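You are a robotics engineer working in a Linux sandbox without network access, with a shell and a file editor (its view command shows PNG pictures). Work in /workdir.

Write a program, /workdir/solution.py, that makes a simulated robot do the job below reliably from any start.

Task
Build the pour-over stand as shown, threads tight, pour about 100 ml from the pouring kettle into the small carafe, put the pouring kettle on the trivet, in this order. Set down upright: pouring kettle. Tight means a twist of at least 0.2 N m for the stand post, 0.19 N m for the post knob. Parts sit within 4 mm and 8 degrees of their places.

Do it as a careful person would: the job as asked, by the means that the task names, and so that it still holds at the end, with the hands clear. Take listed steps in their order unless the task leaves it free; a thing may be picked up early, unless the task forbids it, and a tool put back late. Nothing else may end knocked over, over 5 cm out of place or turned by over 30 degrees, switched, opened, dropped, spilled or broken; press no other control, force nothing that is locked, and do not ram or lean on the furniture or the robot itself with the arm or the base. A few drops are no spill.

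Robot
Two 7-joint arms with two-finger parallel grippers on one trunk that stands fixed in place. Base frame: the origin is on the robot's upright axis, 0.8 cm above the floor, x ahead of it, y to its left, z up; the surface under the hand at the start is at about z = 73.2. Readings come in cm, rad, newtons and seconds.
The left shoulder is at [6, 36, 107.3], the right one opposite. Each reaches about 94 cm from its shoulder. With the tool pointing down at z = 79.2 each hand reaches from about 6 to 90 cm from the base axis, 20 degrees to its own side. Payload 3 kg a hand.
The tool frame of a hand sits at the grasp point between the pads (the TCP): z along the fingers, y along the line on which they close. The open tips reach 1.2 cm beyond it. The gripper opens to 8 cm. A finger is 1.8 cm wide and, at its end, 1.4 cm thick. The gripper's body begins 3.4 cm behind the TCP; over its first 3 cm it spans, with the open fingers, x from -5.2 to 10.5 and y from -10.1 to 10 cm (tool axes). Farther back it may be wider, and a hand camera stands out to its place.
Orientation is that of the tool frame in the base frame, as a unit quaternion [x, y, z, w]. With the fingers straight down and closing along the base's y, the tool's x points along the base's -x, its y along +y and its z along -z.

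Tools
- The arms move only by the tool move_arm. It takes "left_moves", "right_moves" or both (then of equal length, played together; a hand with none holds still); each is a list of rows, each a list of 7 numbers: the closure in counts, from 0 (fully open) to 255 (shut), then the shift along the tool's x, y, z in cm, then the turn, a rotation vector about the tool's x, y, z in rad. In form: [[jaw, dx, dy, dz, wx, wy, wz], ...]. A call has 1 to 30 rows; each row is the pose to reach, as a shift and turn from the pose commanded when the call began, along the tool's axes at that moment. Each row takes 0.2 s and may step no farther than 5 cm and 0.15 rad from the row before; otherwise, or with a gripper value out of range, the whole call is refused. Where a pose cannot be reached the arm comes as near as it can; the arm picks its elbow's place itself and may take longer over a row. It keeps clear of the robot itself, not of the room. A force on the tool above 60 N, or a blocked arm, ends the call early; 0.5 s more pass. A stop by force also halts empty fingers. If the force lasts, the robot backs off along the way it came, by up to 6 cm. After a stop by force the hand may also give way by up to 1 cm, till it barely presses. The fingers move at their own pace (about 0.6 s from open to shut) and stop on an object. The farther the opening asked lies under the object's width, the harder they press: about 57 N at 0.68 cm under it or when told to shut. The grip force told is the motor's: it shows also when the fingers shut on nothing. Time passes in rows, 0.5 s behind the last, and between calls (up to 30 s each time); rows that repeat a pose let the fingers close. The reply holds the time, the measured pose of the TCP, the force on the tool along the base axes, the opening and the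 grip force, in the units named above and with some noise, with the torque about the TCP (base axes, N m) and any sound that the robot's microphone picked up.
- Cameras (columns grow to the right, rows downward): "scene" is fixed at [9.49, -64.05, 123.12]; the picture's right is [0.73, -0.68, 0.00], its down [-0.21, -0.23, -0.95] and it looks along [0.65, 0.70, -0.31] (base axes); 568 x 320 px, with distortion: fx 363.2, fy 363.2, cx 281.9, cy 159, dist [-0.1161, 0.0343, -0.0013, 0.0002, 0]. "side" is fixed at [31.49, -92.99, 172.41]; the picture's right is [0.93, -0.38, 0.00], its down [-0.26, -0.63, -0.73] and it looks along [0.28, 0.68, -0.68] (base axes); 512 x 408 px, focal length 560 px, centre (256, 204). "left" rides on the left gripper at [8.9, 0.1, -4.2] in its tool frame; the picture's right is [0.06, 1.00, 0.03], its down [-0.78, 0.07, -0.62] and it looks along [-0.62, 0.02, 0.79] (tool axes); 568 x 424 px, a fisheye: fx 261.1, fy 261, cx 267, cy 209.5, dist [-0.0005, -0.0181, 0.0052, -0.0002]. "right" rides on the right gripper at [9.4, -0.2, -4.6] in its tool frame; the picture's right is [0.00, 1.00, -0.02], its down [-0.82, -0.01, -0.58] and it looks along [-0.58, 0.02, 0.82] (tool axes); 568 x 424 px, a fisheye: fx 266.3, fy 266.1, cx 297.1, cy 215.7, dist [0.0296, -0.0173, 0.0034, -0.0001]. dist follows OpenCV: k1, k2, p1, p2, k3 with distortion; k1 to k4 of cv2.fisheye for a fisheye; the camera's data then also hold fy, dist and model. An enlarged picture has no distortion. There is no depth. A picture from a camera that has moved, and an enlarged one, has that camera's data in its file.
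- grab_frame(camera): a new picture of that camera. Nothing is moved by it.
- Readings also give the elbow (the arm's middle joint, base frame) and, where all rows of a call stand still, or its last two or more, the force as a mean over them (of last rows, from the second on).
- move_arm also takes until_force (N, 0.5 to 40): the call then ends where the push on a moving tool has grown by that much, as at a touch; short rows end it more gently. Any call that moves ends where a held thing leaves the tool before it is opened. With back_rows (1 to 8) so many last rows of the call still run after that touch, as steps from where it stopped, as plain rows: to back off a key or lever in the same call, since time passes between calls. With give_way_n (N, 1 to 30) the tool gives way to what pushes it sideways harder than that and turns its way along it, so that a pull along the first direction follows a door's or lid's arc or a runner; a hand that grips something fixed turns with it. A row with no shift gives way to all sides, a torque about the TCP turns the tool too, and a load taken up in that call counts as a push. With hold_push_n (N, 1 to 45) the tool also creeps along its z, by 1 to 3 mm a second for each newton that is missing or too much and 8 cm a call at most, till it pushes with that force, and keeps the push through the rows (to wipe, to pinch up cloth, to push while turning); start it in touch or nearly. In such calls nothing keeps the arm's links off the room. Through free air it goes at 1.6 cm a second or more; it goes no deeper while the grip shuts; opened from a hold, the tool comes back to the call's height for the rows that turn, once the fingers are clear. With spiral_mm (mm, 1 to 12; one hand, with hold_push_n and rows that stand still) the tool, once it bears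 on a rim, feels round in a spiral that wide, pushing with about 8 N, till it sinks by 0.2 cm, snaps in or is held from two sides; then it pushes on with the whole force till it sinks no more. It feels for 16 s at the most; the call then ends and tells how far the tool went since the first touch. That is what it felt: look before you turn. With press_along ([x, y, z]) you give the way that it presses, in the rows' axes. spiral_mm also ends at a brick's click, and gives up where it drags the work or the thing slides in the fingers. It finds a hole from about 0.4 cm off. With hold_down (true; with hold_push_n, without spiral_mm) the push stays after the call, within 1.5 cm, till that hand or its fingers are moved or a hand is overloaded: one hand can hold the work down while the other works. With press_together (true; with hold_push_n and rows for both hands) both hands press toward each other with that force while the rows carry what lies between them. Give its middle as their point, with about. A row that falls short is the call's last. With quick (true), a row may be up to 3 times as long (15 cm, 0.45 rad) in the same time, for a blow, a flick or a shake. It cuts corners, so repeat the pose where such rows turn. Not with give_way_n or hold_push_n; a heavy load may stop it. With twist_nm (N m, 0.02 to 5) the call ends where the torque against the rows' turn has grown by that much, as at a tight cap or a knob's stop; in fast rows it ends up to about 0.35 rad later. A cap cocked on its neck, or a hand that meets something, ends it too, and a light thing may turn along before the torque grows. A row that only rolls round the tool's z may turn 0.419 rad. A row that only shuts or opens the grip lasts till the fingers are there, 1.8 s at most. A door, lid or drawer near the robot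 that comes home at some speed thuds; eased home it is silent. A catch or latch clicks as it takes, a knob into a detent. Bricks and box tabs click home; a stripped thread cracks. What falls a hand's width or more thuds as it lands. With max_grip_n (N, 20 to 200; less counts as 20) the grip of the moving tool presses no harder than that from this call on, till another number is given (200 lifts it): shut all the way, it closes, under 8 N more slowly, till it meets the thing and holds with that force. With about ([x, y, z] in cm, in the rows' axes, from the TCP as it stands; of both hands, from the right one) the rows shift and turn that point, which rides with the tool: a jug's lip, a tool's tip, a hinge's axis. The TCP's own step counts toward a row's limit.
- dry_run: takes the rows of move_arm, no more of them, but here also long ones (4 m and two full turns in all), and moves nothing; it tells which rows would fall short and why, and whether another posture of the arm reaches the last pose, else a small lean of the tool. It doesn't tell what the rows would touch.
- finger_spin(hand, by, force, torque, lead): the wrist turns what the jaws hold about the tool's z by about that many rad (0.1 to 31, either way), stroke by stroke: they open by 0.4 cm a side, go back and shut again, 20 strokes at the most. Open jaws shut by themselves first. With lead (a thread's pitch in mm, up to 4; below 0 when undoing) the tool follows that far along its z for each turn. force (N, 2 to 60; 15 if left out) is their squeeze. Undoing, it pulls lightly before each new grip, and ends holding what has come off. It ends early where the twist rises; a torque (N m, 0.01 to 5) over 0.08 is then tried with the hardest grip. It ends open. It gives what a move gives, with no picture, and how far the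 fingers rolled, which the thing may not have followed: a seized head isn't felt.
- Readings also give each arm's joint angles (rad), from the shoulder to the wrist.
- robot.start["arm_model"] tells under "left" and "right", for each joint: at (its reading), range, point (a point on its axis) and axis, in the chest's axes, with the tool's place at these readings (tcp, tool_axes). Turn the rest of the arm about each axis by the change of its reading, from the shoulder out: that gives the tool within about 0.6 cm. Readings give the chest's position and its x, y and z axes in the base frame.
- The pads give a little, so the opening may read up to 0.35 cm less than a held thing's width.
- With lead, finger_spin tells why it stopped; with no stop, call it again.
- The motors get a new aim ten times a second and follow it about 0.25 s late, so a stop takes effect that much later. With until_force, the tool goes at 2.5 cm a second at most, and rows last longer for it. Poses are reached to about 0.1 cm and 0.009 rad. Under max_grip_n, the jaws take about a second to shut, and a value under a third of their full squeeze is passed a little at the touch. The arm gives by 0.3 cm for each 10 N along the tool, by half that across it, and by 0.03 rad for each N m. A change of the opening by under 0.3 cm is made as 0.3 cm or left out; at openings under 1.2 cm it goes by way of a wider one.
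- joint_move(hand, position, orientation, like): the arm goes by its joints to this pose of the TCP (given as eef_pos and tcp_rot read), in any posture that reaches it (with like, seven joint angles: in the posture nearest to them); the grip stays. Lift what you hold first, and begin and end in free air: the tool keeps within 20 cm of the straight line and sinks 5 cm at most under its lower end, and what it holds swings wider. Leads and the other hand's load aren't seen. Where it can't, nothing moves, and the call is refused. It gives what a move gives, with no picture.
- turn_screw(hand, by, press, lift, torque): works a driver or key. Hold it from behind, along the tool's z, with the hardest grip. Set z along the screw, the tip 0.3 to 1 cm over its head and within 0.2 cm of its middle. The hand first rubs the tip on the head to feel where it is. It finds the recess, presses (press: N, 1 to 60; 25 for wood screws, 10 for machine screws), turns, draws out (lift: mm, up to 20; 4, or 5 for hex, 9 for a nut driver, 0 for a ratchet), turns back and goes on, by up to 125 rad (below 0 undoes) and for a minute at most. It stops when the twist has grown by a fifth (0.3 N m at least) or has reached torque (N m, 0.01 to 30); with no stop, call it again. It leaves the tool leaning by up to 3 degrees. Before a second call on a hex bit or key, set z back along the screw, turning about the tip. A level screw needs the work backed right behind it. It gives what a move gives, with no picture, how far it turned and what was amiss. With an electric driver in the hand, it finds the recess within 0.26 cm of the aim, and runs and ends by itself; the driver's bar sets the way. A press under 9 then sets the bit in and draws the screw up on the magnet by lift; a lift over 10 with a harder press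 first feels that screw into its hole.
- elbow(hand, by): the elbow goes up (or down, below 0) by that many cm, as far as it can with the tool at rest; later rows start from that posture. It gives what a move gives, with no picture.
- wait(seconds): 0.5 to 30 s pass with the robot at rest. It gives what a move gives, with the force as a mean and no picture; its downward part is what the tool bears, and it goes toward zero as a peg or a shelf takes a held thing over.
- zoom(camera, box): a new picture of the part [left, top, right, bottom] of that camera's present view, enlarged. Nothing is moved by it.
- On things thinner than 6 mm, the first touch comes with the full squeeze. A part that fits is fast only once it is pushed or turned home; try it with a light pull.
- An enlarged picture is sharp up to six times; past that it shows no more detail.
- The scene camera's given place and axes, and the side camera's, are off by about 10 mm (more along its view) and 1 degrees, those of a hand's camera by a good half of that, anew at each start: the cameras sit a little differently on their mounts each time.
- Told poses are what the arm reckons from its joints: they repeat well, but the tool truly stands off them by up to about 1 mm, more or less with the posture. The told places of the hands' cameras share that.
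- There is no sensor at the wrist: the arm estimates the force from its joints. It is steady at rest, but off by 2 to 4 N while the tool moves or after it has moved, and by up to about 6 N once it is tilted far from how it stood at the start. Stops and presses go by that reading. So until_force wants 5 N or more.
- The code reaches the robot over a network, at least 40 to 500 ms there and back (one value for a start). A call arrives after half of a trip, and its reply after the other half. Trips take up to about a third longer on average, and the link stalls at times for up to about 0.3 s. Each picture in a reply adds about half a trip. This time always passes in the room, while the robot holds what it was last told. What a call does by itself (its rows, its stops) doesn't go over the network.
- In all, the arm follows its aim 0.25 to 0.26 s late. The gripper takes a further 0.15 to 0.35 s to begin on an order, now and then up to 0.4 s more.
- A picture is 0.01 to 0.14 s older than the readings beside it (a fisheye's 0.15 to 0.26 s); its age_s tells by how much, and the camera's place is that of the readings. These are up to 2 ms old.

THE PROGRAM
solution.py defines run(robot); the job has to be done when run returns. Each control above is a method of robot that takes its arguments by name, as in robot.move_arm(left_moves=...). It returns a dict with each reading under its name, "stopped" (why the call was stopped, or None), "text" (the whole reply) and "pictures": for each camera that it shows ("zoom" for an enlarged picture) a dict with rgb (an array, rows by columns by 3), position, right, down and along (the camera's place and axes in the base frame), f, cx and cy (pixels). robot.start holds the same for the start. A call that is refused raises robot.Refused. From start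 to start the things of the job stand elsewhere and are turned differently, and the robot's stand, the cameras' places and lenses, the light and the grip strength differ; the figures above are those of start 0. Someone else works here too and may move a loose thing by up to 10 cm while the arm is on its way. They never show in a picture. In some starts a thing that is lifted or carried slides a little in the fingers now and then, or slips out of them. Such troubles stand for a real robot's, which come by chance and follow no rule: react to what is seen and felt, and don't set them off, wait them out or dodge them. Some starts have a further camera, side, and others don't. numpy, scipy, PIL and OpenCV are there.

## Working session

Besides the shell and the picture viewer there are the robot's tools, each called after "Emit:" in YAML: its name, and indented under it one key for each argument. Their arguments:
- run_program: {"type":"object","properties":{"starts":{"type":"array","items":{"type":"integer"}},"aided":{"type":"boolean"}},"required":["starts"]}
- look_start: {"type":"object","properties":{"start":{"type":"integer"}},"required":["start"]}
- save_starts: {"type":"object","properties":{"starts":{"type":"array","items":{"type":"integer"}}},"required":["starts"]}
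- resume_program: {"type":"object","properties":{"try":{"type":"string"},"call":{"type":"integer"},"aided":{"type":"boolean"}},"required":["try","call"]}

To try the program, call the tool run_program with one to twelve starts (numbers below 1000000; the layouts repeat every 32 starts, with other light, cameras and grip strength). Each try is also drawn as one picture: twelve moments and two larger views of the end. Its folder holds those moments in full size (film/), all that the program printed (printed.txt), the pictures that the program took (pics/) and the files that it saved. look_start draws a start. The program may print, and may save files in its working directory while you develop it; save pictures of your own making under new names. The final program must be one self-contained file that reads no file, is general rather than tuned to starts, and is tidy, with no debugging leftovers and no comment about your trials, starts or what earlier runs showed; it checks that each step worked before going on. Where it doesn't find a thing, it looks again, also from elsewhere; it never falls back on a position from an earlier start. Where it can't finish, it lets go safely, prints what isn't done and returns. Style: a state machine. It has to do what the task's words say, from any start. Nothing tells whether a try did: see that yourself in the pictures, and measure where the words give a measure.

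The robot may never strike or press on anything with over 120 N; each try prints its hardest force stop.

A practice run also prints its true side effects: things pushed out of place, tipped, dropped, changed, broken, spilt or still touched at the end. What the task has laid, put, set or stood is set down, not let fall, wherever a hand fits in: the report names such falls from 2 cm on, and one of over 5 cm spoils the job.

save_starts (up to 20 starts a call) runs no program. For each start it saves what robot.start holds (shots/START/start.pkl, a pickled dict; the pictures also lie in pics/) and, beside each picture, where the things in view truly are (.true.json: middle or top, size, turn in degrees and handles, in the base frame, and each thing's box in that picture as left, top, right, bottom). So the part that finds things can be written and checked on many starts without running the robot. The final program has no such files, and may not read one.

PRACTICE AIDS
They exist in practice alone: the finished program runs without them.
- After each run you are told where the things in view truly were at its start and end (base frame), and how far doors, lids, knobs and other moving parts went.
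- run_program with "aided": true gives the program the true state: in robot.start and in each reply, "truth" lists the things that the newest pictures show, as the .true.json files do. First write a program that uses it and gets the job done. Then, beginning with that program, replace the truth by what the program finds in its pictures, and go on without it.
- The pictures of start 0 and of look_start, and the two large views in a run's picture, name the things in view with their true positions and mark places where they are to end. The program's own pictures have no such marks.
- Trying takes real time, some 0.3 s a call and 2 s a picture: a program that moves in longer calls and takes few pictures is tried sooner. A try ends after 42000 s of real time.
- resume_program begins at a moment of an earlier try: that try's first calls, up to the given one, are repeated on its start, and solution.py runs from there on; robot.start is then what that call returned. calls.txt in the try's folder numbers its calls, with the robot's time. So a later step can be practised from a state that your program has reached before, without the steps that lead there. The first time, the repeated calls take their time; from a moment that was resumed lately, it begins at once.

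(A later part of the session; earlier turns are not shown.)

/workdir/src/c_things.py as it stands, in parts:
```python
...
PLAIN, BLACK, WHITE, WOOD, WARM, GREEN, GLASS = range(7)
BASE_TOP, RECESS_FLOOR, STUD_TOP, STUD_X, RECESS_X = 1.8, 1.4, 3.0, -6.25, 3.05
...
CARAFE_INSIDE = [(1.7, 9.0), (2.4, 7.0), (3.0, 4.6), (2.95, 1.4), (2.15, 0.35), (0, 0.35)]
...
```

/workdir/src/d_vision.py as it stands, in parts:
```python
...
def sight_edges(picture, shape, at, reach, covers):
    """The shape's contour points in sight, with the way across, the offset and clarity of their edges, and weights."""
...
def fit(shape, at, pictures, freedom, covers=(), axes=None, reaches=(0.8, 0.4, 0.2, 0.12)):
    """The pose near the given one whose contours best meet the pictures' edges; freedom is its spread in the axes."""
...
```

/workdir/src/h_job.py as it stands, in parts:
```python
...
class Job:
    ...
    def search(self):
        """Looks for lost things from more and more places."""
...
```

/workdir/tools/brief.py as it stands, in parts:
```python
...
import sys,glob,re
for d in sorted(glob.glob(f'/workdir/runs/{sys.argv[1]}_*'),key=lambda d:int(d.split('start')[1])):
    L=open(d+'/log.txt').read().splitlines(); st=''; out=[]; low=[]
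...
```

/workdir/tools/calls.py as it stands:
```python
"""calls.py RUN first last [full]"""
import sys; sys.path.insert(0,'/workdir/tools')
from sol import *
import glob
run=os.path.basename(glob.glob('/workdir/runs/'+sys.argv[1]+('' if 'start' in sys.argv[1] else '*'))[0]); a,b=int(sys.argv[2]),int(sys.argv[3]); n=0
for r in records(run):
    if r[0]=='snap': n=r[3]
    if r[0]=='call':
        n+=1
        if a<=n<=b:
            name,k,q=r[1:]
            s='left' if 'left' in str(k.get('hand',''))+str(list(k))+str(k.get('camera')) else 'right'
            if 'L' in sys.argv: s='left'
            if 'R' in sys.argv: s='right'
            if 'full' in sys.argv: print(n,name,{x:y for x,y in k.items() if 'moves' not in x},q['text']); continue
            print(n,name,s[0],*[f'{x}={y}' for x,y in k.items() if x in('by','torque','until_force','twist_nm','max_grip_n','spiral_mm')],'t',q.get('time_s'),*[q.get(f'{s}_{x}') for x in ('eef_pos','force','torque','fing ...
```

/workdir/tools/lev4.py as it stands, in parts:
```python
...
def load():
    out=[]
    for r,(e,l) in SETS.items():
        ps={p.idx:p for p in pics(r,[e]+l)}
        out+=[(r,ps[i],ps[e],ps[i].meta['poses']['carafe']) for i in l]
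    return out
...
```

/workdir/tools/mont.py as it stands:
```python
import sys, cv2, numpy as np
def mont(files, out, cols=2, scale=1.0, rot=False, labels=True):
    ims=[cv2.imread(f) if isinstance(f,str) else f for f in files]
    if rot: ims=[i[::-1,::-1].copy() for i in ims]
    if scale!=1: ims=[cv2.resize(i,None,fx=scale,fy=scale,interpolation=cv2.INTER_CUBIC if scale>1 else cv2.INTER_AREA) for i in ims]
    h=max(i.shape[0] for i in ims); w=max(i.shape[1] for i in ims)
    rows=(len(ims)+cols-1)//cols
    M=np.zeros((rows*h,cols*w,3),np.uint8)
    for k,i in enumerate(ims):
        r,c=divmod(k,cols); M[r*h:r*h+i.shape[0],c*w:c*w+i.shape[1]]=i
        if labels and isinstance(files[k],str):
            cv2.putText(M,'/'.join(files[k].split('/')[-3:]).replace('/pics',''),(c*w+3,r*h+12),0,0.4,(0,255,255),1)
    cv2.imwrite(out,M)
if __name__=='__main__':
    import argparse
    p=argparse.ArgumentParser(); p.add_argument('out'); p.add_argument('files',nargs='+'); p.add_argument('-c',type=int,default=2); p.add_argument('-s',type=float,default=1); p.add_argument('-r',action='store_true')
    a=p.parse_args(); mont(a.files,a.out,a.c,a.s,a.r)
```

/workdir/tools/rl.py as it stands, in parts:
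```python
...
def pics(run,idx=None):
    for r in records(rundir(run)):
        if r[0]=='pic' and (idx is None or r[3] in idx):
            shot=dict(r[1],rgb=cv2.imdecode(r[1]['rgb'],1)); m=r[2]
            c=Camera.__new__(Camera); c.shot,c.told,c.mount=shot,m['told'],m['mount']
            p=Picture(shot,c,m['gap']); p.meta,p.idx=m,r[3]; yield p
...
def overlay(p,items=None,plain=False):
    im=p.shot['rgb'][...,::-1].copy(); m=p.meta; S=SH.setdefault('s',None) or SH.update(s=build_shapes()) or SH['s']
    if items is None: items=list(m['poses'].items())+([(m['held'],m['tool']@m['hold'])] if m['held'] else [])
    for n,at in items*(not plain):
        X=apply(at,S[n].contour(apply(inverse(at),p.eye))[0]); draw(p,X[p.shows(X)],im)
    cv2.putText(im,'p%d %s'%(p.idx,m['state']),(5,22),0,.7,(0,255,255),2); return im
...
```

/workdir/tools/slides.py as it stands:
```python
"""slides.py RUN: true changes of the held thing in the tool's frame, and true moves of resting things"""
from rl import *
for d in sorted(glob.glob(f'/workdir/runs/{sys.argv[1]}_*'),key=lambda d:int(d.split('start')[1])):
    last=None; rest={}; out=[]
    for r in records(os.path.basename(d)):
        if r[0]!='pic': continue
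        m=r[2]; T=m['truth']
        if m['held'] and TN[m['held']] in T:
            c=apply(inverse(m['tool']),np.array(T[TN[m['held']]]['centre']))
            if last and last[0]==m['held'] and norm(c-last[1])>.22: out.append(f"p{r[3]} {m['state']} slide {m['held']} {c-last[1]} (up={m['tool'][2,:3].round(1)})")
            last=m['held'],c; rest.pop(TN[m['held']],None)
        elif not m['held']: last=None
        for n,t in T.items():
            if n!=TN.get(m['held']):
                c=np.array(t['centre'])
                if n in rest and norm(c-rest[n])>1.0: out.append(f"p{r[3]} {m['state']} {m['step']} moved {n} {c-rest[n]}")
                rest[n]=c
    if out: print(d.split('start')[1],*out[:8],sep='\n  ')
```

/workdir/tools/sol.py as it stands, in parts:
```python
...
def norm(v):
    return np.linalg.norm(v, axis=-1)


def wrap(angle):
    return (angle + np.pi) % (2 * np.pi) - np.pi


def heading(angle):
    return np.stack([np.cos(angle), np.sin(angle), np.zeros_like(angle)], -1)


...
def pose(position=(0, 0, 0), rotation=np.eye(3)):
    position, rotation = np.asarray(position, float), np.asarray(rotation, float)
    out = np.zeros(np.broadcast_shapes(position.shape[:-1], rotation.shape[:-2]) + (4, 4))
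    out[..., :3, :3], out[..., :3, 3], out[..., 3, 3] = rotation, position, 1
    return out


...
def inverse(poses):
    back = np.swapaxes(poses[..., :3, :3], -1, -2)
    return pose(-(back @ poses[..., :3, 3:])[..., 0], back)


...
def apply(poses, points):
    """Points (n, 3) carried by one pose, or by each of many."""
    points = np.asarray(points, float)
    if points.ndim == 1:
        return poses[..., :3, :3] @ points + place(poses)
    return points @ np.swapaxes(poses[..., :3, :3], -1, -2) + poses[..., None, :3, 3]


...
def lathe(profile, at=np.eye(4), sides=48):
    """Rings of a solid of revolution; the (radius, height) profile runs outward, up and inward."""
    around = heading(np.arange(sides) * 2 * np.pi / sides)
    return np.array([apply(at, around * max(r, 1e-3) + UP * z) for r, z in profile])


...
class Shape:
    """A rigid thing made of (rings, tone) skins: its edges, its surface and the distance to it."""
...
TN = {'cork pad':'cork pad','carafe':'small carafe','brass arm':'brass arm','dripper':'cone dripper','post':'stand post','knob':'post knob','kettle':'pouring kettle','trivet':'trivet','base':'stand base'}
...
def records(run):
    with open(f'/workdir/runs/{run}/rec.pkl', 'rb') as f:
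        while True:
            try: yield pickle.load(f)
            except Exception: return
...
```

```bash
cd /workdir; grep -n -A28 "^PLAN \['dripper" runs/046_start5/log.txt | head -50 | cut -c1-140; echo; grep -n -A8 -m1 "^PLAN \['post" runs/046_start6/log.txt | cut -c1-140; cd tools; python slides.py 046
```

```text
177:PLAN ['dripper'] left  call 351 t 654.1 cpu 49 cost 0.8
178-PICK ['dripper'] right  call 351 t 654.1 cpu 49 cost 1.8
179-    around p83 dripper like=0.11
180-Trouble in PICK: the dripper has been moved
181-RECOVER ['dripper'] right  call 358 t 663.7 cpu 50 cost 1.8
182-SEARCH ['dripper'] right  call 359 t 664.6 cpu 50 cost 1.8
183-    search p85 dripper merit=[0.3 0.  0. ]
184-    search p86 dripper merit=[0.3 0.  0. ]
185-    search p87 dripper merit=[0.38 0.31]
186-    search p88 dripper merit=[0.35 0.28]
187-    search p89 dripper merit=[0.42 0.34]
188-Trouble in SEARCH: not found: dripper
189-RECOVER ['dripper'] right  call 385 t 701.4 cpu 54 cost 0.8
190-SEARCH ['dripper'] right  call 386 t 703.8 cpu 54 cost 0.8
191-    search p91 dripper merit=[0 0]
192-    search p92 dripper merit=[0.3  0.25]
193-    search p93 dripper merit=[0.44 0.39 0.28]
194-    search p94 dripper merit=[0.43 0.37]
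195-    search p95 dripper merit=[0.39 0.25]
196-Trouble in SEARCH: not found: dripper
197-RECOVER ['dripper'] right  call 416 t 747.4 cpu 60 cost 0.8
198-SEARCH ['dripper'] right  call 417 t 750.1 cpu 60 cost 0.8
199-    search p97 dripper merit=[0.3 0.  0. ]
200-    search p98 dripper merit=[0.28 0.   0.  ]
201-    search p99 dripper merit=[0.34 0.31]
202-    search p100 dripper merit=[0.39 0.3 ]
203-    search p101 dripper merit=[0.4  0.36]
204-Trouble in SEARCH: not found: dripper
205-poured 0 cpu 64

55:PLAN ['post'] left  call 88 t 141.3 cpu 17 cost 0.8
56-PICK ['post'] left via call 88 t 141.3 cpu 21 cost 12.4
57-    measure p36 post by=[-0.14 -0.14 -0.14] like=1.14 err=[ 0.03 -0.24 -0.16]
58-CARRY ['post'] left via call 97 t 166.3 cpu 22 cost 12.4
59-    hold p37 post by=[ 0.03 -0.   -0.11] rot=[-0.01 -0.71 -0.67] like=1.39 k=0 err=[ 0.02  0.02 -0.03]
60-Trouble in CARRY: no way was found to set the post down
61-RECOVER ['post'] left via call 98 t 166.3 cpu 22 cost 12.4
62-SEARCH ['post'] left via call 98 t 166.3 cpu 22 cost 12.4
63-PLAN ['post'] left via call 98 t 166.3 cpu 22 cost 12.4
2
  p25 AIM slide cork pad [ 0.03 -0.09  0.36] (up=[ 0. -0. -1.])
  p41 AIM slide post [-0.06 -0.01 -0.93] (up=[ 0.3 -0.  -1. ])
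  p78 CHECK ['knob'] moved post knob [1.  0.2 0. ]
4
  p74 SCREW ['knob'] moved cork pad [ 1.5 -0.2  0. ]
  p74 SCREW ['knob'] moved small carafe [ 1.7 -0.2  0. ]
  p74 SCREW ['knob'] moved stand base [ 1.  -0.1  0. ]
5
  p59 SEARCH ['brass arm'] moved brass arm [ 2.  -4.6  0. ]
  p83 PICK ['dripper'] moved cone dripper [9.8 0.2 0. ]
8
  p51 CHECK ['post'] moved cork pad [-0.5  1.3  0. ]
  p51 CHECK ['post'] moved small carafe [-0.6  1.3  0. ]
  p51 CHECK ['post'] moved stand base [-0.2  1.   0. ]
```

View /workdir/runs/046_start5/film.png

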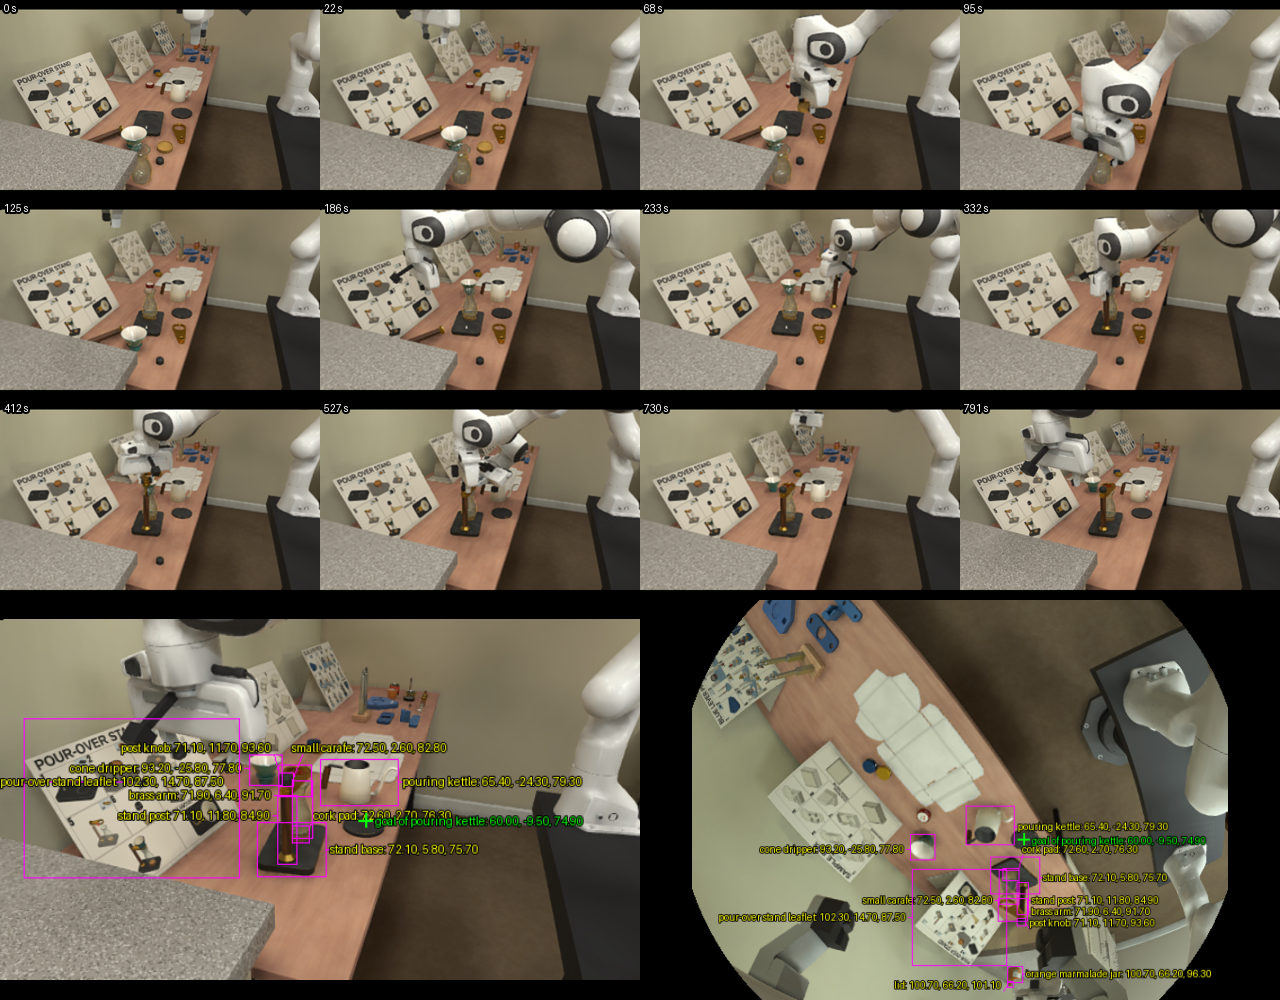

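```bash
cd /workdir && for s in 5 0 9; do echo "== $s"; grep -B4 -A1 "^Trouble" runs/046_start$s/log.txt | grep -v "dripper" | cut -c1-150 | sed 's/ \+/ /g'; done; cd tools; cat why.py | head -20; python why.py 046:5:87:dripper
```

```text
== 5
 check p56 post off=[ 0.02 -0.18 -0. ] rot=[-0.13 -0.03 0. ] like=1.38 err=[-0.04 0. -0.17]
PLAN ['brass arm'] left call 202 t 356.8 cpu 38 cost 0.8
PICK ['brass arm'] left call 202 t 356.8 cpu 39 cost 1.7
 measure p58 brass arm by=[-0.05 0.02 -0. ] like=1.35 err=[-0.01 0.04 -0.21]
Trouble in PICK: the fingers missed the brass arm
RECOVER ['brass arm'] left call 210 t 370.8 cpu 40 cost 1.7
--
 screw p78 to_go=-0.98 vain=0 dragged=0.0
RELEASE ['knob'] left call 332 t 625.5 cpu 47 cost 2.9
CHECK ['knob'] left call 335 t 633.3 cpu 47 cost 2.9
 measure p79 base by=[ 0.28 0.03 -0. ] like=0.65 err=[ 0.27 -1.02 -0.21]
Trouble in CHECK: the base is not where it was
RECOVER ['knob'] left call 336 t 633.3 cpu 47 cost 2.9
--
 armyaw p82 rot=[ 0.02 -0.03 -1.39]
--
--
--
poured 0 cpu 64
== 0
RELEASE ['carafe'] right call 93 t 142.1 cpu 20 cost 0.8
CHECK ['carafe'] right call 95 t 146.5 cpu 20 cost 0.8
 measure p34 base by=[-0.2 0.28 0. ] like=1.16 err=[-0.08 -0.03 0.01]
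 check p34 carafe off=[ 0.22 -0.38 0. ] rot=[ 0.07 -0.09 0. ] like=1.75 err=[-0. -0.05 -0.09]
Trouble in CHECK: the carafe is not in its place
RECOVER ['carafe'] right call 96 t 146.5 cpu 20 cost 0.8
--
RELEASE ['carafe'] right call 125 t 184.8 cpu 23 cost 0.9
CHECK ['carafe'] right call 127 t 189.5 cpu 23 cost 0.9
 measure p46 base by=[-0.2 0.26 -0. ] like=1.23 err=[-0.04 -0.01 0.01]
 check p46 carafe off=[ 0.35 -0.32 0. ] rot=[ 0.02 0.12 -0. ] like=1.7 err=[-0.04 -0.02 -0.1 ]
Trouble in CHECK: the carafe is not in its place
RECOVER ['carafe'] right call 130 t 192.8 cpu 24 cost 0.8
== 9
SEAT ['carafe'] right call 87 t 127.8 cpu 19 cost 0.8
 hold p35 carafe by=[-0.02 0.02 -0.01] rot=[0.1 0.22 0.03] like=1.74 k=0 err=[-0.09 0.06 -0.06]
 seat p35 high=0.3
 spiral p35 high=0.42
Trouble in SEAT: the carafe did not come to rest in its place
RECOVER ['carafe'] right call 90 t 149.5 cpu 19 cost 0.8
"""why.py RUN:start:pic:name ... : support figures and a picture with met (green) / unmet (red) contour"""
from rl import *
def scene_of(p):
    m=p.meta; sc=Scene.__new__(Scene); sc.shapes=SH.setdefault('s',None) or SH.update(s=build_shapes()) or SH['s']; sc.poses=dict(m['poses']); sc.built=m['built']; return sc
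def covers_of(sc,p,n):
    m=p.meta; return sc.solids(n)+([(sc.shapes[m['held']],m['tool']@m['hold'])] if m['held'] not in (None,n) else [])
if __name__=='__main__':
  ims=[]
  for a in sys.argv[1:]:
    r,s,i,n=a.split(':'); n=n.replace('-',' '); p=next(pics(f'{r}:{s}',[int(i)])); sc=scene_of(p); cov=covers_of(sc,p,n)
    at=sc.refit(n,sc.poses[n],[p],cov) if n in sc.poses else p.meta['tool']@p.meta['hold']; sh=sc.shapes[n]
    im=overlay(p,[]); e=sight_edges(p,sh,at,0.2,cov)
    if e:
        pts,_,off,cl,w=e; ok=ramp(cl,.15,.65)*ramp(abs(off)-p.pixel(pts),.14,.04)
        draw(p,pts[ok>.5],im,(0,255,0)); draw(p,pts[ok<=.5],im,(0,0,255))
    X,t=sh.patches(apply(inverse(at),p.eye)); X=apply(at,X); seen=in_sight(p,X,cov); c=read(p.colours(2),p.project(X[seen]))
    print(a,np.round(support(sh,at,[p],cov) or 0,2),'table',p.camera.table_colour,{k:np.median(c[t[seen]==k],0) for k in set(t[seen].tolist())}); ims.append(im)
  mont(ims,'/workdir/tmp/a.png',min(len(ims),3),1 if len(ims)<3 else .75)Traceback (most recent call last):
  File "/workdir/tools/why.py", line 17, in <module>
    print(a,np.round(support(sh,at,[p],cov) or 0,2),'table',p.camera.table_colour,{k:np.median(c[t[seen]==k],0) for k in set(t[seen].tolist())}); ims.append(im)
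                                                            ^^^^^^^^^^^^^^^^^^^^^
AttributeError: 'Camera' object has no attribute 'table_colour'
```

```bash
cd /workdir && cat > tools/scr.py <<'E'
"""scr.py RUN: one line per screwing and per pour"""
import sys,glob,re
for d in sorted(glob.glob(f'/workdir/runs/{sys.argv[1]}_*'),key=lambda d:int(d.split('start')[1])):
    o=[];p=[];last=None
    for l in open(d+'/log.txt'):
        if l.startswith('SCREW'): o.append('|')
        if m:=re.search(r'stroke p\d+ turned=(\S+) dz=(\S+) n=(\d)',l): o.append(('%.1f'%float(m[1])+'*'*int(m[3])) if m[3]!='0' else '.')
        if m:=re.search(r'screw p\d+ to_go=(\S+) vain=(\S+) dragged=(\S+)',l): o.append(f'go{float(m[1]):.1f}'+(' DRAG'+m[3])*(float(m[3])!=0))
        if m:=re.search(r'armyaw.* +(\S+) *\]',l): o.append('yaw'+m[1])
        if m:=re.search(r'pour p\d+ tilt=(\S+) poured=(\S+) ml=(\S+) wet=(\S+) merit=(\S+)',l):
            if float(m[2]): p.append(('%.1f°'%float(m[1]))*(m[1]!=last)+'%.0f'%float(m[2])+'?'*(float(m[5])<=.2)); last=m[1]
    print(d.split('start')[1],' '.join(o).replace('. ','.')); print('    ',*p)
E
python tools/scr.py 046
```

```text
0 | ......3.2**** go1.4 | ..........3.4**** go-2.2 yaw0.87
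     28.6°27 40 33 33 30.9°55 63 60 60 33.2°80 88 90 85 34.4°98 93 93 93 35.0°108
1 | ......3.4* 0.5*** 0.3** 0.2**** go0.5 | .....0.6* ....2.5** 0.0**** go-1.2 yaw1.21
     24.1°26? 26? 26? 26? 26.4°53? 38 32 32 28.6°53 62 57 57 30.9°77 84 79 79 32.6°100 109
2 | ......2.9**** go1.3 | ..........1.0**** go-2.4 yaw-1.56
     24.1°26? 29 32 39 26.4°53 51 51 51 28.6°71 73 69 69 30.9°89 97 91 92 31.6°107
4 | ......2.5**** go0.9 | ..........1.1**** go-3.1 yaw0.42
     28.6°26? 28 29 29 30.9°53 61 55 55 33.2°81 92 86 86 34.3°99 93 93 93 34.9°108
5 | ......3.0**** go1.9 | .........3.2**** go-1.0 yaw-1.39
    
6 
    
8 | .......1.7* 0.4**** go1.6 | ..........1.1**** go-2.2 yaw0.48
     24.1°16 19 19 19 26.4°39 47 41 41 28.6°65 77 72 72 30.8°94 100 93 93 31.4°110
9 | .......2.3**** go1.5 | ..........2.0**** go-0.9 yaw2.1
     26.4°26? 26? 26? 28.6°26? 45 40 45 30.9°64 75 71 71 33.2°91 98 92 92 33.8°108
```

```bash
cd /workdir && sed -i 's/p.camera.table_colour/p.table_colour/' tools/why.py; grep -A16 -m2 "^AIM \['carafe" runs/046_start0/log.txt | cut -c1-130 | sed 's/ \+/ /g'; grep -A12 -m1 "^AIM \['carafe" runs/046_start9/log.txt | cut -c1-130 | sed 's/ \+/ /g'; cd tools; python calls.py 046:0 88 95 R;  python calls.py 046:9 85 91 R
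```

```text
AIM ['carafe'] right call 87 t 134.1 cpu 19 cost 0.8
 hold p30 carafe by=[ 0.01 0.03 -0. ] rot=[ 0.14 -0.23 -0.13] like=1.98 k=0 err=[ 0.12 0.07 -0.3 ]
 measure p32 base by=[-0.01 0. 0. ] like=1.22 err=[ 0.17 -0.12 0.01]
 measure p32 cork pad by=[-0.05 -0.2 -0. ] like=1.33 err=[-0.02 -0.07 0.01]
 hold p33 carafe by=[ 0.02 0. -0. ] rot=[ 0.09 -0.16 -0.06] like=2.02 k=0 err=[ 0.03 0.03 -0.36]
 aim p33 miss=[ 0.04 -0.05]
SEAT ['carafe'] right call 92 t 136.9 cpu 20 cost 0.8
 seat p33 high=-0.18
RELEASE ['carafe'] right call 93 t 142.1 cpu 20 cost 0.8
CHECK ['carafe'] right call 95 t 146.5 cpu 20 cost 0.8
 measure p34 base by=[-0.2 0.28 0. ] like=1.16 err=[-0.08 -0.03 0.01]
 check p34 carafe off=[ 0.22 -0.38 0. ] rot=[ 0.07 -0.09 0. ] like=1.75 err=[-0. -0.05 -0.09]
Trouble in CHECK: the carafe is not in its place
RECOVER ['carafe'] right call 96 t 146.5 cpu 20 cost 0.8
SEARCH ['carafe'] right call 97 t 147.4 cpu 20 cost 0.8
 search p36 carafe merit=[1.92 1.91 0.74]
PLAN ['carafe'] right call 105 t 155.9 cpu 21 cost 0.9
--
AIM ['carafe'] right call 116 t 175.6 cpu 22 cost 0.9
 hold p40 carafe by=[ 0.04 0.01 -0. ] rot=[ 0.06 -0.27 0. ] like=1.81 k=0 err=[-0.09 0.04 -0.4 ]
 measure p42 base by=[ 0.05 -0.05 -0. ] like=1.43 err=[-0.03 -0.08 0.01]
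 measure p42 cork pad by=[ 0.19 -0.2 0. ] like=1.29 err=[ 0.02 -0.03 0.01]
 hold p43 carafe by=[ 0. 0.01 -0.01] rot=[ 0.12 0.05 -0.04] like=1.77 k=0 err=[-0.12 0.02 -0.36]
 aim p43 miss=[-0.03 0.06]
 hold p44 carafe by=[ 0.02 -0.02 0. ] rot=[ 0. -0.15 -0.02] like=1.77 k=0 err=[-0.1 0.07 -0.39]
 aim p44 miss=[0.05 0.01]
SEAT ['carafe'] right call 123 t 180.0 cpu 23 cost 0.9
 hold p45 carafe by=[ 0.03 0.01 -0. ] rot=[ 0.02 0.05 -0.01] like=1.78 k=0 err=[-0.05 0.04 -0.33]
 seat p45 high=-0.26
RELEASE ['carafe'] right call 125 t 184.8 cpu 23 cost 0.9
CHECK ['carafe'] right call 127 t 189.5 cpu 23 cost 0.9
 measure p46 base by=[-0.2 0.26 -0. ] like=1.23 err=[-0.04 -0.01 0.01]
 check p46 carafe off=[ 0.35 -0.32 0. ] rot=[ 0.02 0.12 -0. ] like=1.7 err=[-0.04 -0.02 -0.1 ]
Trouble in CHECK: the carafe is not in its place
RECOVER ['carafe'] right call 130 t 192.8 cpu 24 cost 0.8
AIM ['carafe'] right call 80 t 122.6 cpu 19 cost 0.8
 hold p30 carafe by=[-0.01 0.02 -0.04] rot=[ 0.06 0.34 -0.12] like=1.77 k=0 err=[-0.04 0. -0.05]
 measure p32 base by=[ 0. -0.03 0. ] like=1.42 err=[-0.04 0.03 -0.14]
 measure p32 cork pad by=[-0.18 -0.16 -0. ] like=1.41 err=[-0.1 -0.04 -0.14]
 hold p33 carafe by=[-0. -0.02 -0. ] rot=[0.12 0.05 0.04] like=1.77 k=0 err=[-0.06 0.07 -0.08]
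 aim p33 miss=[-0.01 -0.13]
 hold p34 carafe by=[ 0. 0.02 -0.02] rot=[0.11 0.05 0.03] like=1.78 k=0 err=[-0.12 0.06 -0.03]
 aim p34 miss=[ 0.01 -0.02]
SEAT ['carafe'] right call 87 t 127.8 cpu 19 cost 0.8
 hold p35 carafe by=[-0.02 0.02 -0.01] rot=[0.1 0.22 0.03] like=1.74 k=0 err=[-0.09 0.06 -0.06]
 seat p35 high=0.3
 spiral p35 high=0.42
Trouble in SEAT: the carafe did not come to rest in its placeTraceback (most recent call last):
  File "/workdir/tools/calls.py", line 5, in <module>
    run=os.path.basename(glob.glob('/workdir/runs/'+sys.argv[1]+('' if 'start' in sys.argv[1] else '*'))[0]); a,b=int(sys.argv[2]),int(sys.argv[3]); n=0
                         ~~~~~~~~~~~~~~~~~~~~~~~~~~~~~~~~~~~~~~~~~~~~~~~~~~~~~~~~~~~~~~~~~~~~~~~~~~~~~~~^^^
IndexError: list index out of range
Traceback (most recent call last):
  File "/workdir/tools/calls.py", line 5, in <module>
    run=os.path.basename(glob.glob('/workdir/runs/'+sys.argv[1]+('' if 'start' in sys.argv[1] else '*'))[0]); a,b=int(sys.argv[2]),int(sys.argv[3]); n=0
                         ~~~~~~~~~~~~~~~~~~~~~~~~~~~~~~~~~~~~~~~~~~~~~~~~~~~~~~~~~~~~~~~~~~~~~~~~~~~~~~~^^^
IndexError: list index out of range
```

```bash
cd /workdir/tools; python calls.py 046_start0 91 95 R | cut -c1-220;  python calls.py 046_start9 86 91 R | cut -c1-220; cat > rel.py <<'E'
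"""rel.py RUN: true offsets of the parts from their seats, at the last picture that shows both (and worst at CHECKs)"""
from rl import *
for d in sorted(glob.glob(f'/workdir/runs/{sys.argv[1]}_*'),key=lambda d:int(d.split('start')[1])):
    out={}; b0=None
    for r in records(os.path.basename(d)):
        if r[0]!='pic': continue
        m=r[2]; T={k:m['truth'][v] for k,v in TN.items() if v in m['truth']}; C={k:np.array(v['centre']) for k,v in T.items()}
        yaw=lambda n:np.radians(next(v for k,v in T[n].items() if 'yaw' in k or 'turn' in k))
        B=m['built']
        if 'base' in T:
            b0=b0 or (C['base'],yaw('base')); out['base']='%.1f/%.0f°'%(norm(C['base']-b0[0]),np.degrees(wrap(yaw('base')-b0[1])))
            for n in ('cork pad','carafe','dripper'):
                if n in T and n in B: out[n[:4]+'-base']='%.2f'%norm((C[n]-C['base']-heading(yaw('base'))*RECESS_X)[:2])
            if 'brass arm' in T and 'knob' in B: out['armyaw']='%.0f'%np.degrees(wrap(yaw('brass arm')-yaw('base')))
        if 'carafe' in B and {'carafe','cork pad'}<=set(T): out['cara-cork']='%.2f/%.1f'%(norm((C['carafe']-C['cork pad'])[:2]),(C['carafe']-C['cork pad'])[2])
        if 'dripper' in B and {'dripper','brass arm'}<=set(T): out['drip-arm']='%.2f'%norm((C['dripper']-C['brass arm']-heading(yaw('brass arm'))*3.85)[:2])
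    print(d.split('start')[1],*[f'{k} {v}' for k,v in sorted(out.items())],sep='  ')
E
python rel.py 046; python rel.py 043; python rl.py 046:0 33,34 2 1; mv ../tmp/a.png ../tmp/b.png; python rl.py 046:9 35,36 2 1; python mont.py ../tmp/c.png ../tmp/b.png ../tmp/a.png -c 2 -s 0.8
```

```text
91 move_arm r t 136.9 [77.06, -4.82, 87.52] [-0.7, 0.3, -0.3] [-0.19, 0.0, -0.02] 4.29 
92 zoom r t None None None None None 
93 move_arm r until_force=6 t 142.1 [77.1, -4.85, 85.52] [1.5, -0.7, -1.5] [0.04, 0.29, 0.04] 4.29 stopped in row 22 (right hand): the forc
94 move_arm r max_grip_n=200 t 143.3 [77.11, -4.84, 85.53] [1.5, -0.8, 0.5] [0.01, 0.32, 0.03] 7.39 
95 move_arm r t 146.5 [75.65, -5.81, 92.31] [1.5, -3.1, 1.7] [0.01, 0.23, -0.08] 7.39 
86 move_arm r t 127.8 [71.31, -23.82, 88.51] [0.8, 0.7, 0.5] [-0.06, 0.14, -0.06] 4.27 
87 zoom r t None None None None None 
88 move_arm r until_force=6 t 131.8 [71.35, -23.83, 87.16] [0.5, 0.8, 1.3] [0.1, 0.21, 0.1] 4.27 stopped in row 15 (right hand): the forc
89 zoom r t None None None None None 
90 move_arm r spiral_mm=4 t 149.5 [71.28, -23.85, 87.28] [-0.1, -1.7, 8.8] [-0.08, 0.13, 0.01] 4.19 
91 move_arm r t 151.7 [71.45, -23.63, 90.08] [0.2, 1.1, -1.5] [-0.09, 0.3, 0.08] 4.19 
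0  armyaw 1  base 0.5/-5°  cara-base 0.17  cara-cork 0.00/6.5  cork-base 0.17  drip-arm 0.08  drip-base 0.22
1  armyaw 0  base 1.0/3°  cara-base 0.25  cara-cork 0.22/6.6  cork-base 0.07  drip-arm 0.08  drip-base 0.14
2  armyaw -1  base 1.3/-9°  cara-base 0.34  cara-cork 0.14/6.6  cork-base 0.23  drip-arm 0.14  drip-base 0.17
4  armyaw 1  base 0.9/8°  cara-base 0.32  cara-cork 0.10/6.6  cork-base 0.27  drip-arm 0.06  drip-base 0.25
5  armyaw -2  base 1.2/-3°  cara-base 0.20  cara-cork 0.14/6.5  cork-base 0.09
6  base 0.2/-1°  cara-base 0.15  cara-cork 0.10/6.5  cork-base 0.18
8  armyaw 1  base 1.4/-21°  cara-base 0.28  cara-cork 0.22/6.6  cork-base 0.15  drip-arm 0.12  drip-base 0.28
9  armyaw 2  base 0.9/-8°  cara-base 0.15  cara-cork 0.14/6.6  cork-base 0.11  drip-arm 0.11  drip-base 0.34
0  base 1.3/-21°  cara-base 0.02  cara-cork 0.14/6.5  cork-base 0.14
1  base 0.1/1°  cara-base 0.14  cara-cork 0.22/6.6  cork-base 0.10
3  armyaw 1  base 0.9/2°  cara-base 0.12  cara-cork 0.22/6.5  cork-base 0.15  drip-arm 0.07  drip-base 0.25
5  base 0.1/0°  cara-base 0.07  cara-cork 0.14/6.5  cork-base 0.12
7  armyaw 0  base 0.8/5°  cara-base 0.03  cara-cork 0.14/6.6  cork-base 0.12  drip-arm 0.05  drip-base 0.21
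8  armyaw -2  base 1.0/-16°  cara-base 0.22  cara-cork 0.14/6.6  cork-base 0.16  drip-arm 0.11  drip-base 0.43
```

View /workdir/tmp/c.png

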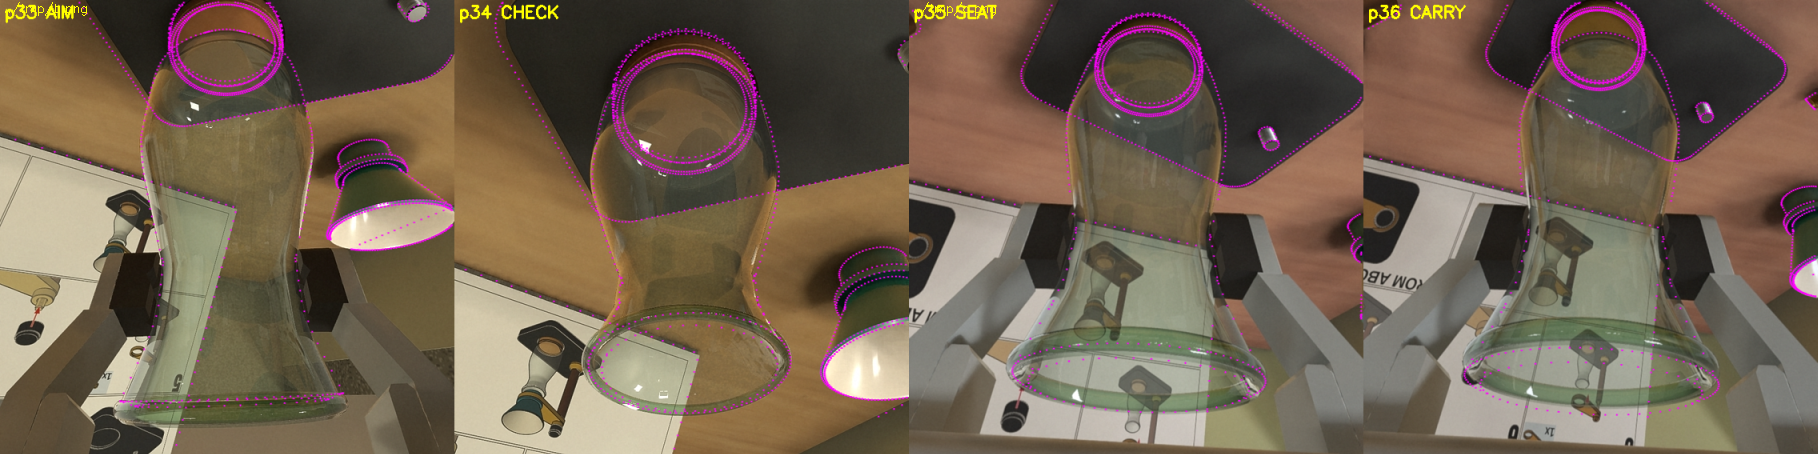

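```bash
cd /workdir; sed -n '36,70p' src/c_things.py; sed -n '/^class Shape/,/^class Wire/p' src/b_shapes.py | head -80
```

```text
        "room": Wire([[(0, -70, 0), (0, 0, 0)], [(0, 0, 0), (45, 0, 0)], [(8, 4.9, 16.9), (45, 4.9, 16.9)],
                      [(8, 4.9, 16.9), (8, 30, 16.9)]], 1.0),
        "leaflet": Wire([[(0, -21, 0.2), (0, 21, 0.2)], [(0, 21, 0.2), (14, 21, 26.4)], [(0, -21, 0.2), (14, -21, 26.4)],
                         [(14, -21, 26.4), (14, 21, 26.4)]], 1.0),
        "base": Shape((np.concatenate([base, recess]), BLACK),
                      (lathe([(0.47, BASE_TOP), (0.45, STUD_TOP), (0, STUD_TOP)], shift(STUD_X), 16), PLAIN)),
        "trivet": Shape((lathe([(0, 0), (5, 0), (5, 0.7), (0, TRIVET_TOP)], sides=64), BLACK)),
        "cork pad": Shape((lathe([(0, 0), (3, 0), (3, 1), (2.95, 1.4), (2.8, 1.4), (2.6, PAD_FLOOR), (0, PAD_FLOOR)]), WARM),
                          fine=0.1),
        "carafe": Shape((lathe([(0, 0), (2.45, 0), (3.25, 1.3), (3.35, 2.5), (3.35, 4.6), (3.1, 5.8), (2.6, 7.4), (2.02, 9),
                                (2.02, 10.3), (2.2, 11), (2.65, 12.1), (2.3, 12.2), (1.7, 10.3)] + CARAFE_INSIDE), GLASS)),
        "post": Shape((lathe([(0, 0), (1.9, 0), (1.9, 0.3), (1.2, 1.3)], sides=32), WARM),
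                      (lathe([(1.1, 1.3), (1.1, POST_SHOULDER), (0.5, POST_SHOULDER)], sides=32), WOOD),
                      (lathe([(0.5, POST_SHOULDER), (0.48, POST_TOP), (0, POST_TOP)], sides=24), PLAIN), fine=0.15),
        "brass arm": Shape((np.concatenate([ring[:1], blade, ring[::-1]]), WARM),
                           (lathe([(1.3, ARM_TOP), (1.3, HUB_TOP), (0.62, HUB_TOP), (0.56, 0)], sides=32), WARM), fine=0.15),
        "knob": Shape((lathe([(0, 0), (1.39, 0), (1.39, 1.35), (1.18, 1.72), (0.6, 1.86), (0, 1.9)], sides=32), BLACK), fine=0.1),
        "dripper": Shape((lathe([(0, 0), (2.2, 0), (2.2, FLANGE), (2.9, FLANGE), (2.9, 2.5), (2.35, 2.5), (2.45, 2.85),
                                 (4.68, 6.92), (4.5, 7.05)], sides=64), GREEN),
                         (lathe([(4.5, 7.05), (2.1, 2.9), (0.7, 0.6)], sides=64), WHITE)),
        "kettle": Shape((lathe([(0, 0), (4.1, 0), (4.22, 0.9), (3.3, 9.8)], sides=64), WHITE),
                        (lathe([(3.3, 9.8), (3.35, 10.1)] + KETTLE_INSIDE, sides=64), PLAIN),
                        (lathe([(0, 0), (1.02, 0), (1.02, 6.25), (0, 6.25)], HANDLE, 24), WOOD),
                        (tube([(-7.6, 8.4, 0.38), (-7.2, 8.85, 0.38), (-6.7, 9.05, 0.38), (-3.6, 8.7, 0.38)]), BLACK),
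                        (tube(SPOUT), WHITE)),
    }


def pinches(point, tilts, depth=0.0, rise=0.0):
    """Tool poses that close along y on a point, leaning from straight down by these degrees, either way round."""
    tilts = np.radians(tilts)
    poses = shift(z=rise * abs(np.sin(tilts))) @ pose(point) @ turn(y=np.pi - tilts) @ shift(z=-depth)
    return np.concatenate([poses, poses @ turn(z=np.pi)])


class Shape:
    """A rigid thing made of (rings, tone) skins: its edges, its surface and the distance to it."""

    def __init__(self, *skins, fine=0.2):
        self.fine, self.grid = fine, None
        edges, faces = zip(*(self._skin(rings, tone) for rings, tone in skins))
        self.edge, self.tangent, self.side_a, self.side_b, self.length = (np.concatenate(v) for v in zip(*edges))
        self.surface, self.normal, self.tone = (np.concatenate(v) for v in zip(*faces))
        self.sharp = np.sum(self.side_a * self.side_b, -1) < 0.77
        self.low, self.high = self.surface.min(0), self.surface.max(0)
        self.middle = (self.low + self.high) / 2
        self.radius = norm(self.surface - self.middle).max()
        self.hull = self.surface[thin_out(self.surface, 1.0)]
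        samples = thin_out(self.surface, 5 * fine)
        self.samples = samples[self.tone[samples] > 0]

    def _skin(self, rings, tone):
        ahead = np.roll(rings, -1, 1)
        facing = unit(np.cross(ahead[1:] - rings[:-1], rings[1:] - ahead[:-1]))
        rims = np.concatenate([-facing[:1], facing, -facing[-1:]])
        pairs = ((rings, rings[:-1]), (ahead, rings[1:]), (rims[:-1], np.roll(facing, 1, 1)), (rims[1:], facing))
        start, end, side_a, side_b = (np.concatenate([v.reshape(-1, 3) for v in pair]) for pair in pairs)
        length = norm(end - start)
        count = np.ceil((length - 0.02) / (1.5 * self.fine)).astype(int)
        i, share = spread(count)
        edges = (start[i] + (end - start)[i] * share[:, None], unit(end - start)[i], side_a[i], side_b[i],
                 length[i] / count[i])
        a, b, c, d = (v.reshape(-1, 3) for v in (rings[:-1], ahead[:-1], rings[1:], ahead[1:]))
        i, share = spread(np.ceil(norm(c - a) / (0.7 * self.fine)).astype(int))
        start, end = a[i] + (c - a)[i] * share[:, None], b[i] + (d - b)[i] * share[:, None]
        j, share = spread(np.ceil(norm(end - start) / (0.7 * self.fine)).astype(int))
        return edges, (start[j] + (end - start)[j] * share[:, None], facing.reshape(-1, 3)[i[j]], np.full(len(j), tone))

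    def distance(self, points):
        """Distance from the surface, for points in the shape's frame."""
        pad = np.full(3, 12 * self.fine)
        if self.grid is None:
            free = np.ones(np.ceil((self.high - self.low + 2 * pad) / self.fine).astype(int) + 2, bool)
            free[tuple(np.round((self.surface - self.low + pad) / self.fine).astype(int).T)] = False
            self.grid = (ndimage.distance_transform_edt(free) * self.fine).astype(np.float32)
        near = np.clip(points, self.low - pad, self.high + pad)
        cell = ((near - self.low + pad) / self.fine + 0.5).astype(int)
        inner = self.grid[cell[..., 0], cell[..., 1], cell[..., 2]]
        return np.maximum(inner, norm(points - np.clip(points, self.low, self.high)))

    def hides(self, points, eye):
        """Which points the shape hides from the eye (all in the shape's frame)."""
        way = unit(eye - points)
        along = np.sum((self.middle - points) * way, -1)
        half = np.sqrt(np.maximum(self.radius ** 2 - norm(points + way * along[:, None] - self.middle) ** 2, 0))
        gone, end = np.maximum(along - half, 0), np.minimum(along + half, norm(eye - points))
        hidden = np.zeros(len(points), bool)
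        live = np.flatnonzero(gone < end)
        while len(live):
            gap = self.distance(points[live] + way[live] * gone[live, None])
            hidden[live] = gap < 0.5 * self.fine
            gone[live] += np.maximum(gap - self.fine, 0.4 * self.fine)
            live = live[~hidden[live] & (gone[live] < end[live])]
        return hidden

    def contour(self, eye):
        """The edges in sight from the eye: points, tangents and weights."""
        sight = eye - self.edge
        front_a, front_b = np.sum(self.side_a * sight, -1) > 0, np.sum(self.side_b * sight, -1) > 0
        i = np.flatnonzero((front_a != front_b) | (self.sharp & front_a))
        outward = unit(self.side_a[i] + self.side_b[i])
        seen = ~self.hides(self.edge[i] + (1.6 * outward + 2 * unit(sight[i])) * self.fine, eye)
        weight = self.length[i] * np.where(front_a[i] != front_b[i], 1.0, 0.4)
        return self.edge[i][seen], self.tangent[i][seen], weight[seen]

    def patches(self, eye):
        """Points of the surface that face the eye, and their tones."""
        i = self.samples[np.sum(self.normal[self.samples] * unit(eye - self.surface[self.samples]), -1) > 0.45]
        i = i[~self.hides(self.surface[i] + 2.5 * self.fine * self.normal[i], eye)]
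        return self.surface[i], self.tone[i]


class Wire:
```

```bash
cd /workdir && grep -h "hold p.* carafe" runs/046_*/log.txt runs/043_*/log.txt | sed 's/.*err=//' | awk '{gsub(/[\[\]]/,""); printf "%s ", $3}'; echo; cd tools; cat > /tmp/c1.py <<'E'
import sys; sys.path.insert(0,'/workdir/tools')
from rl import *
ims=[]
for r,i in (('046:0',30),('046:9',30),('046:4',30)):
    p=next(pics(r,[i])); ims.append(overlay(p,plain=True))
mont(ims,'/workdir/tmp/a.png',3,1)
E
python /tmp/c1.py
```

```text
-0.28 -0.3 -0.36 -0.36 -0.4 -0.36 -0.39 -0.33 -0.06 -0.08 -0.08 -0.11 -0.06 -0.1 -0.22 -0.21 -0.26 -0.22 -0.16 -0.21 -0.29 -0.44 -0.5 -0.51 -0.13 -0.07 -0.12 -0.29 -0.22 -0.16 -0.14 -0.24 -0.28 -0.22 -0.24 -0.23 -0.25 -0.42 -0.36 -0.46 -0.45 -0.42 -0.12 -0.05 -0.08 -0.03 -0.06 -0.35 -0.39 -0.36 -0.3 -0.3 -0.27 -0.04 -0.42 -0.34 -0.39 -0.45 -0.39 -0.39 -0.25 -0.2 -0.17 -0.26 -0.23 -0.2 -0.47 -0.42 -0.46 -0.38 -0.47 -0.47 -0.43 -0.41 -0.4 
```

View /workdir/tmp/a.png

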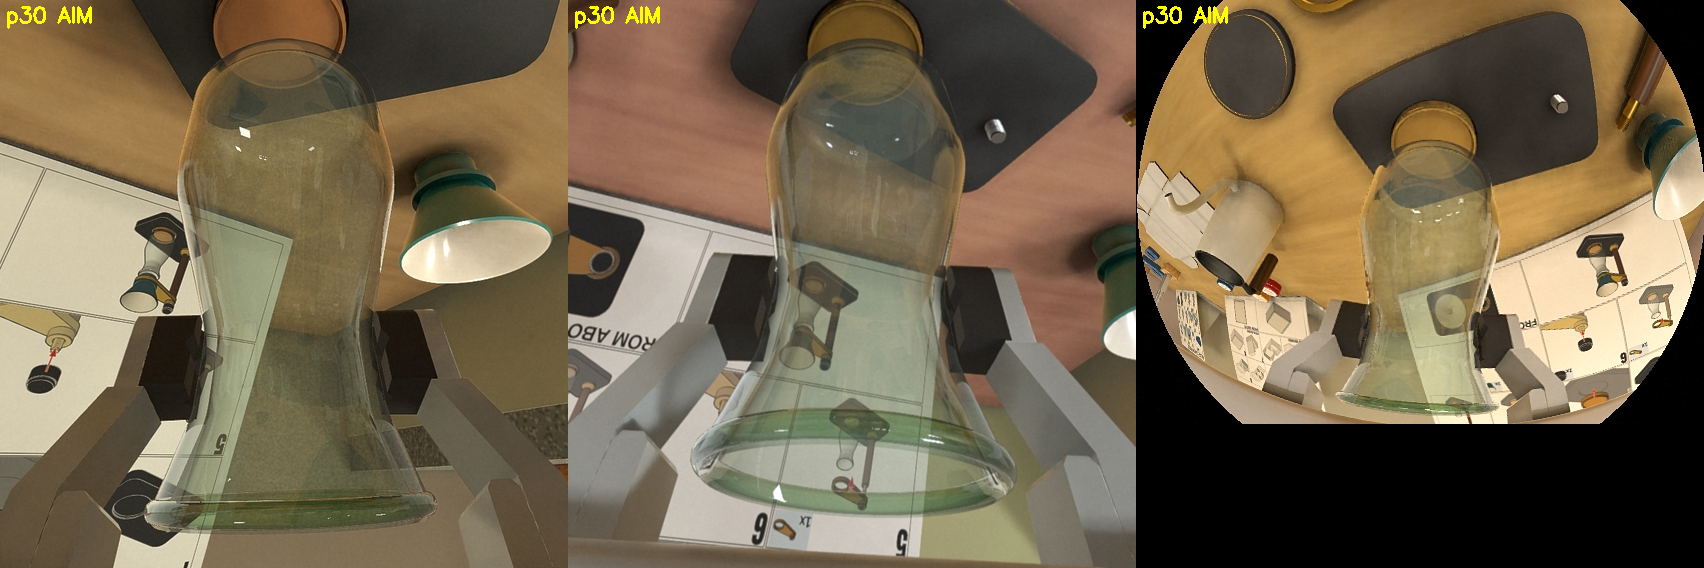

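```bash
cd /workdir/tools; cat > prof.py <<'E'
from rl import *
import pickle
def data():
    f='/workdir/tmp/carafe_pics.pkl'
    if os.path.exists(f): return pickle.load(open(f,'rb'))
    out=[]
    for d in sorted(glob.glob('/workdir/runs/04[36]_*')):
        r=os.path.basename(d); want={x[3]:(x[1],x[2]['at']) for x in records(r) if x[0]=='dev' and x[1] in('hold','measure','check') and x[2].get('name')=='carafe'}
        keep=[i for i in want if want[i][0]!='hold'][:2]+[i for i in want if want[i][0]=='hold'][:3]
        for p in pics(r,keep):
            t=p.meta['truth'].get('small carafe')
            if t: out.append((r,want[p.idx][0],p,want[p.idx][1],np.array(t['centre'])))
    pickle.dump(out,open(f,'wb')); return out
def make(P): return Shape((lathe(P+CARAFE_INSIDE),GLASS))
P1=[(0, 0), (2.45, 0), (3.25, 1.3), (3.35, 2.5), (3.35, 4.6), (3.1, 5.8), (2.6, 7.4), (2.02, 9),(2.02, 10.3), (2.2, 11),(2.45,11.85),(2.6,11.9),(2.68,12.08),(2.62,12.23),(2.47,12.3),(2.33,12.22),(2.27,12.05),(1.7,10.3)]
if __name__=='__main__':
    P=eval(sys.argv[1]) if len(sys.argv)>1 else P1
    sh=make(P); S=130; im=np.full((int(2.4*S),int(13*S),3),255,np.uint8); px=lambda r,z:(int((z+.3)*S),int((3.8-r)*S))
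    for z in np.arange(0,12.6,.5): cv2.line(im,px(0,z),px(4,z),(225,)*3); cv2.putText(im,'%g'%z,px(1.45,z),0,.4,(0,0,0))
    for r in np.arange(1.5,3.8,.5): cv2.line(im,px(r,0),px(r,13),(225,)*3); cv2.putText(im,'%g'%r,px(r,-.3),0,.4,(0,0,0))
    for r,k,p,at,c in data():
        at=pose(c-apply(at,[0,0,6.14]))@at
        at=fit(sh,at,[p],(.03,.03,.01,.02*(k=='hold'),.02*(k=='hold'),0),(),None,(.2,.12,.08))
        pts,ac,off,cl,w=sight_edges(p,sh,at,.15,()); X=apply(inverse(at),pts+ac*off[:,None])
        for x in X[cl>.6]: cv2.circle(im,px(norm(x[:2]),x[2]),0,(200,0,0) if k=='hold' else (0,150,0))
    for a,b in zip(P,P[1:]): cv2.line(im,px(*a),px(*b),(0,0,255))
    cv2.imwrite('/workdir/tmp/a.png',im)
E
python prof.py
```

```text
(no output)
```

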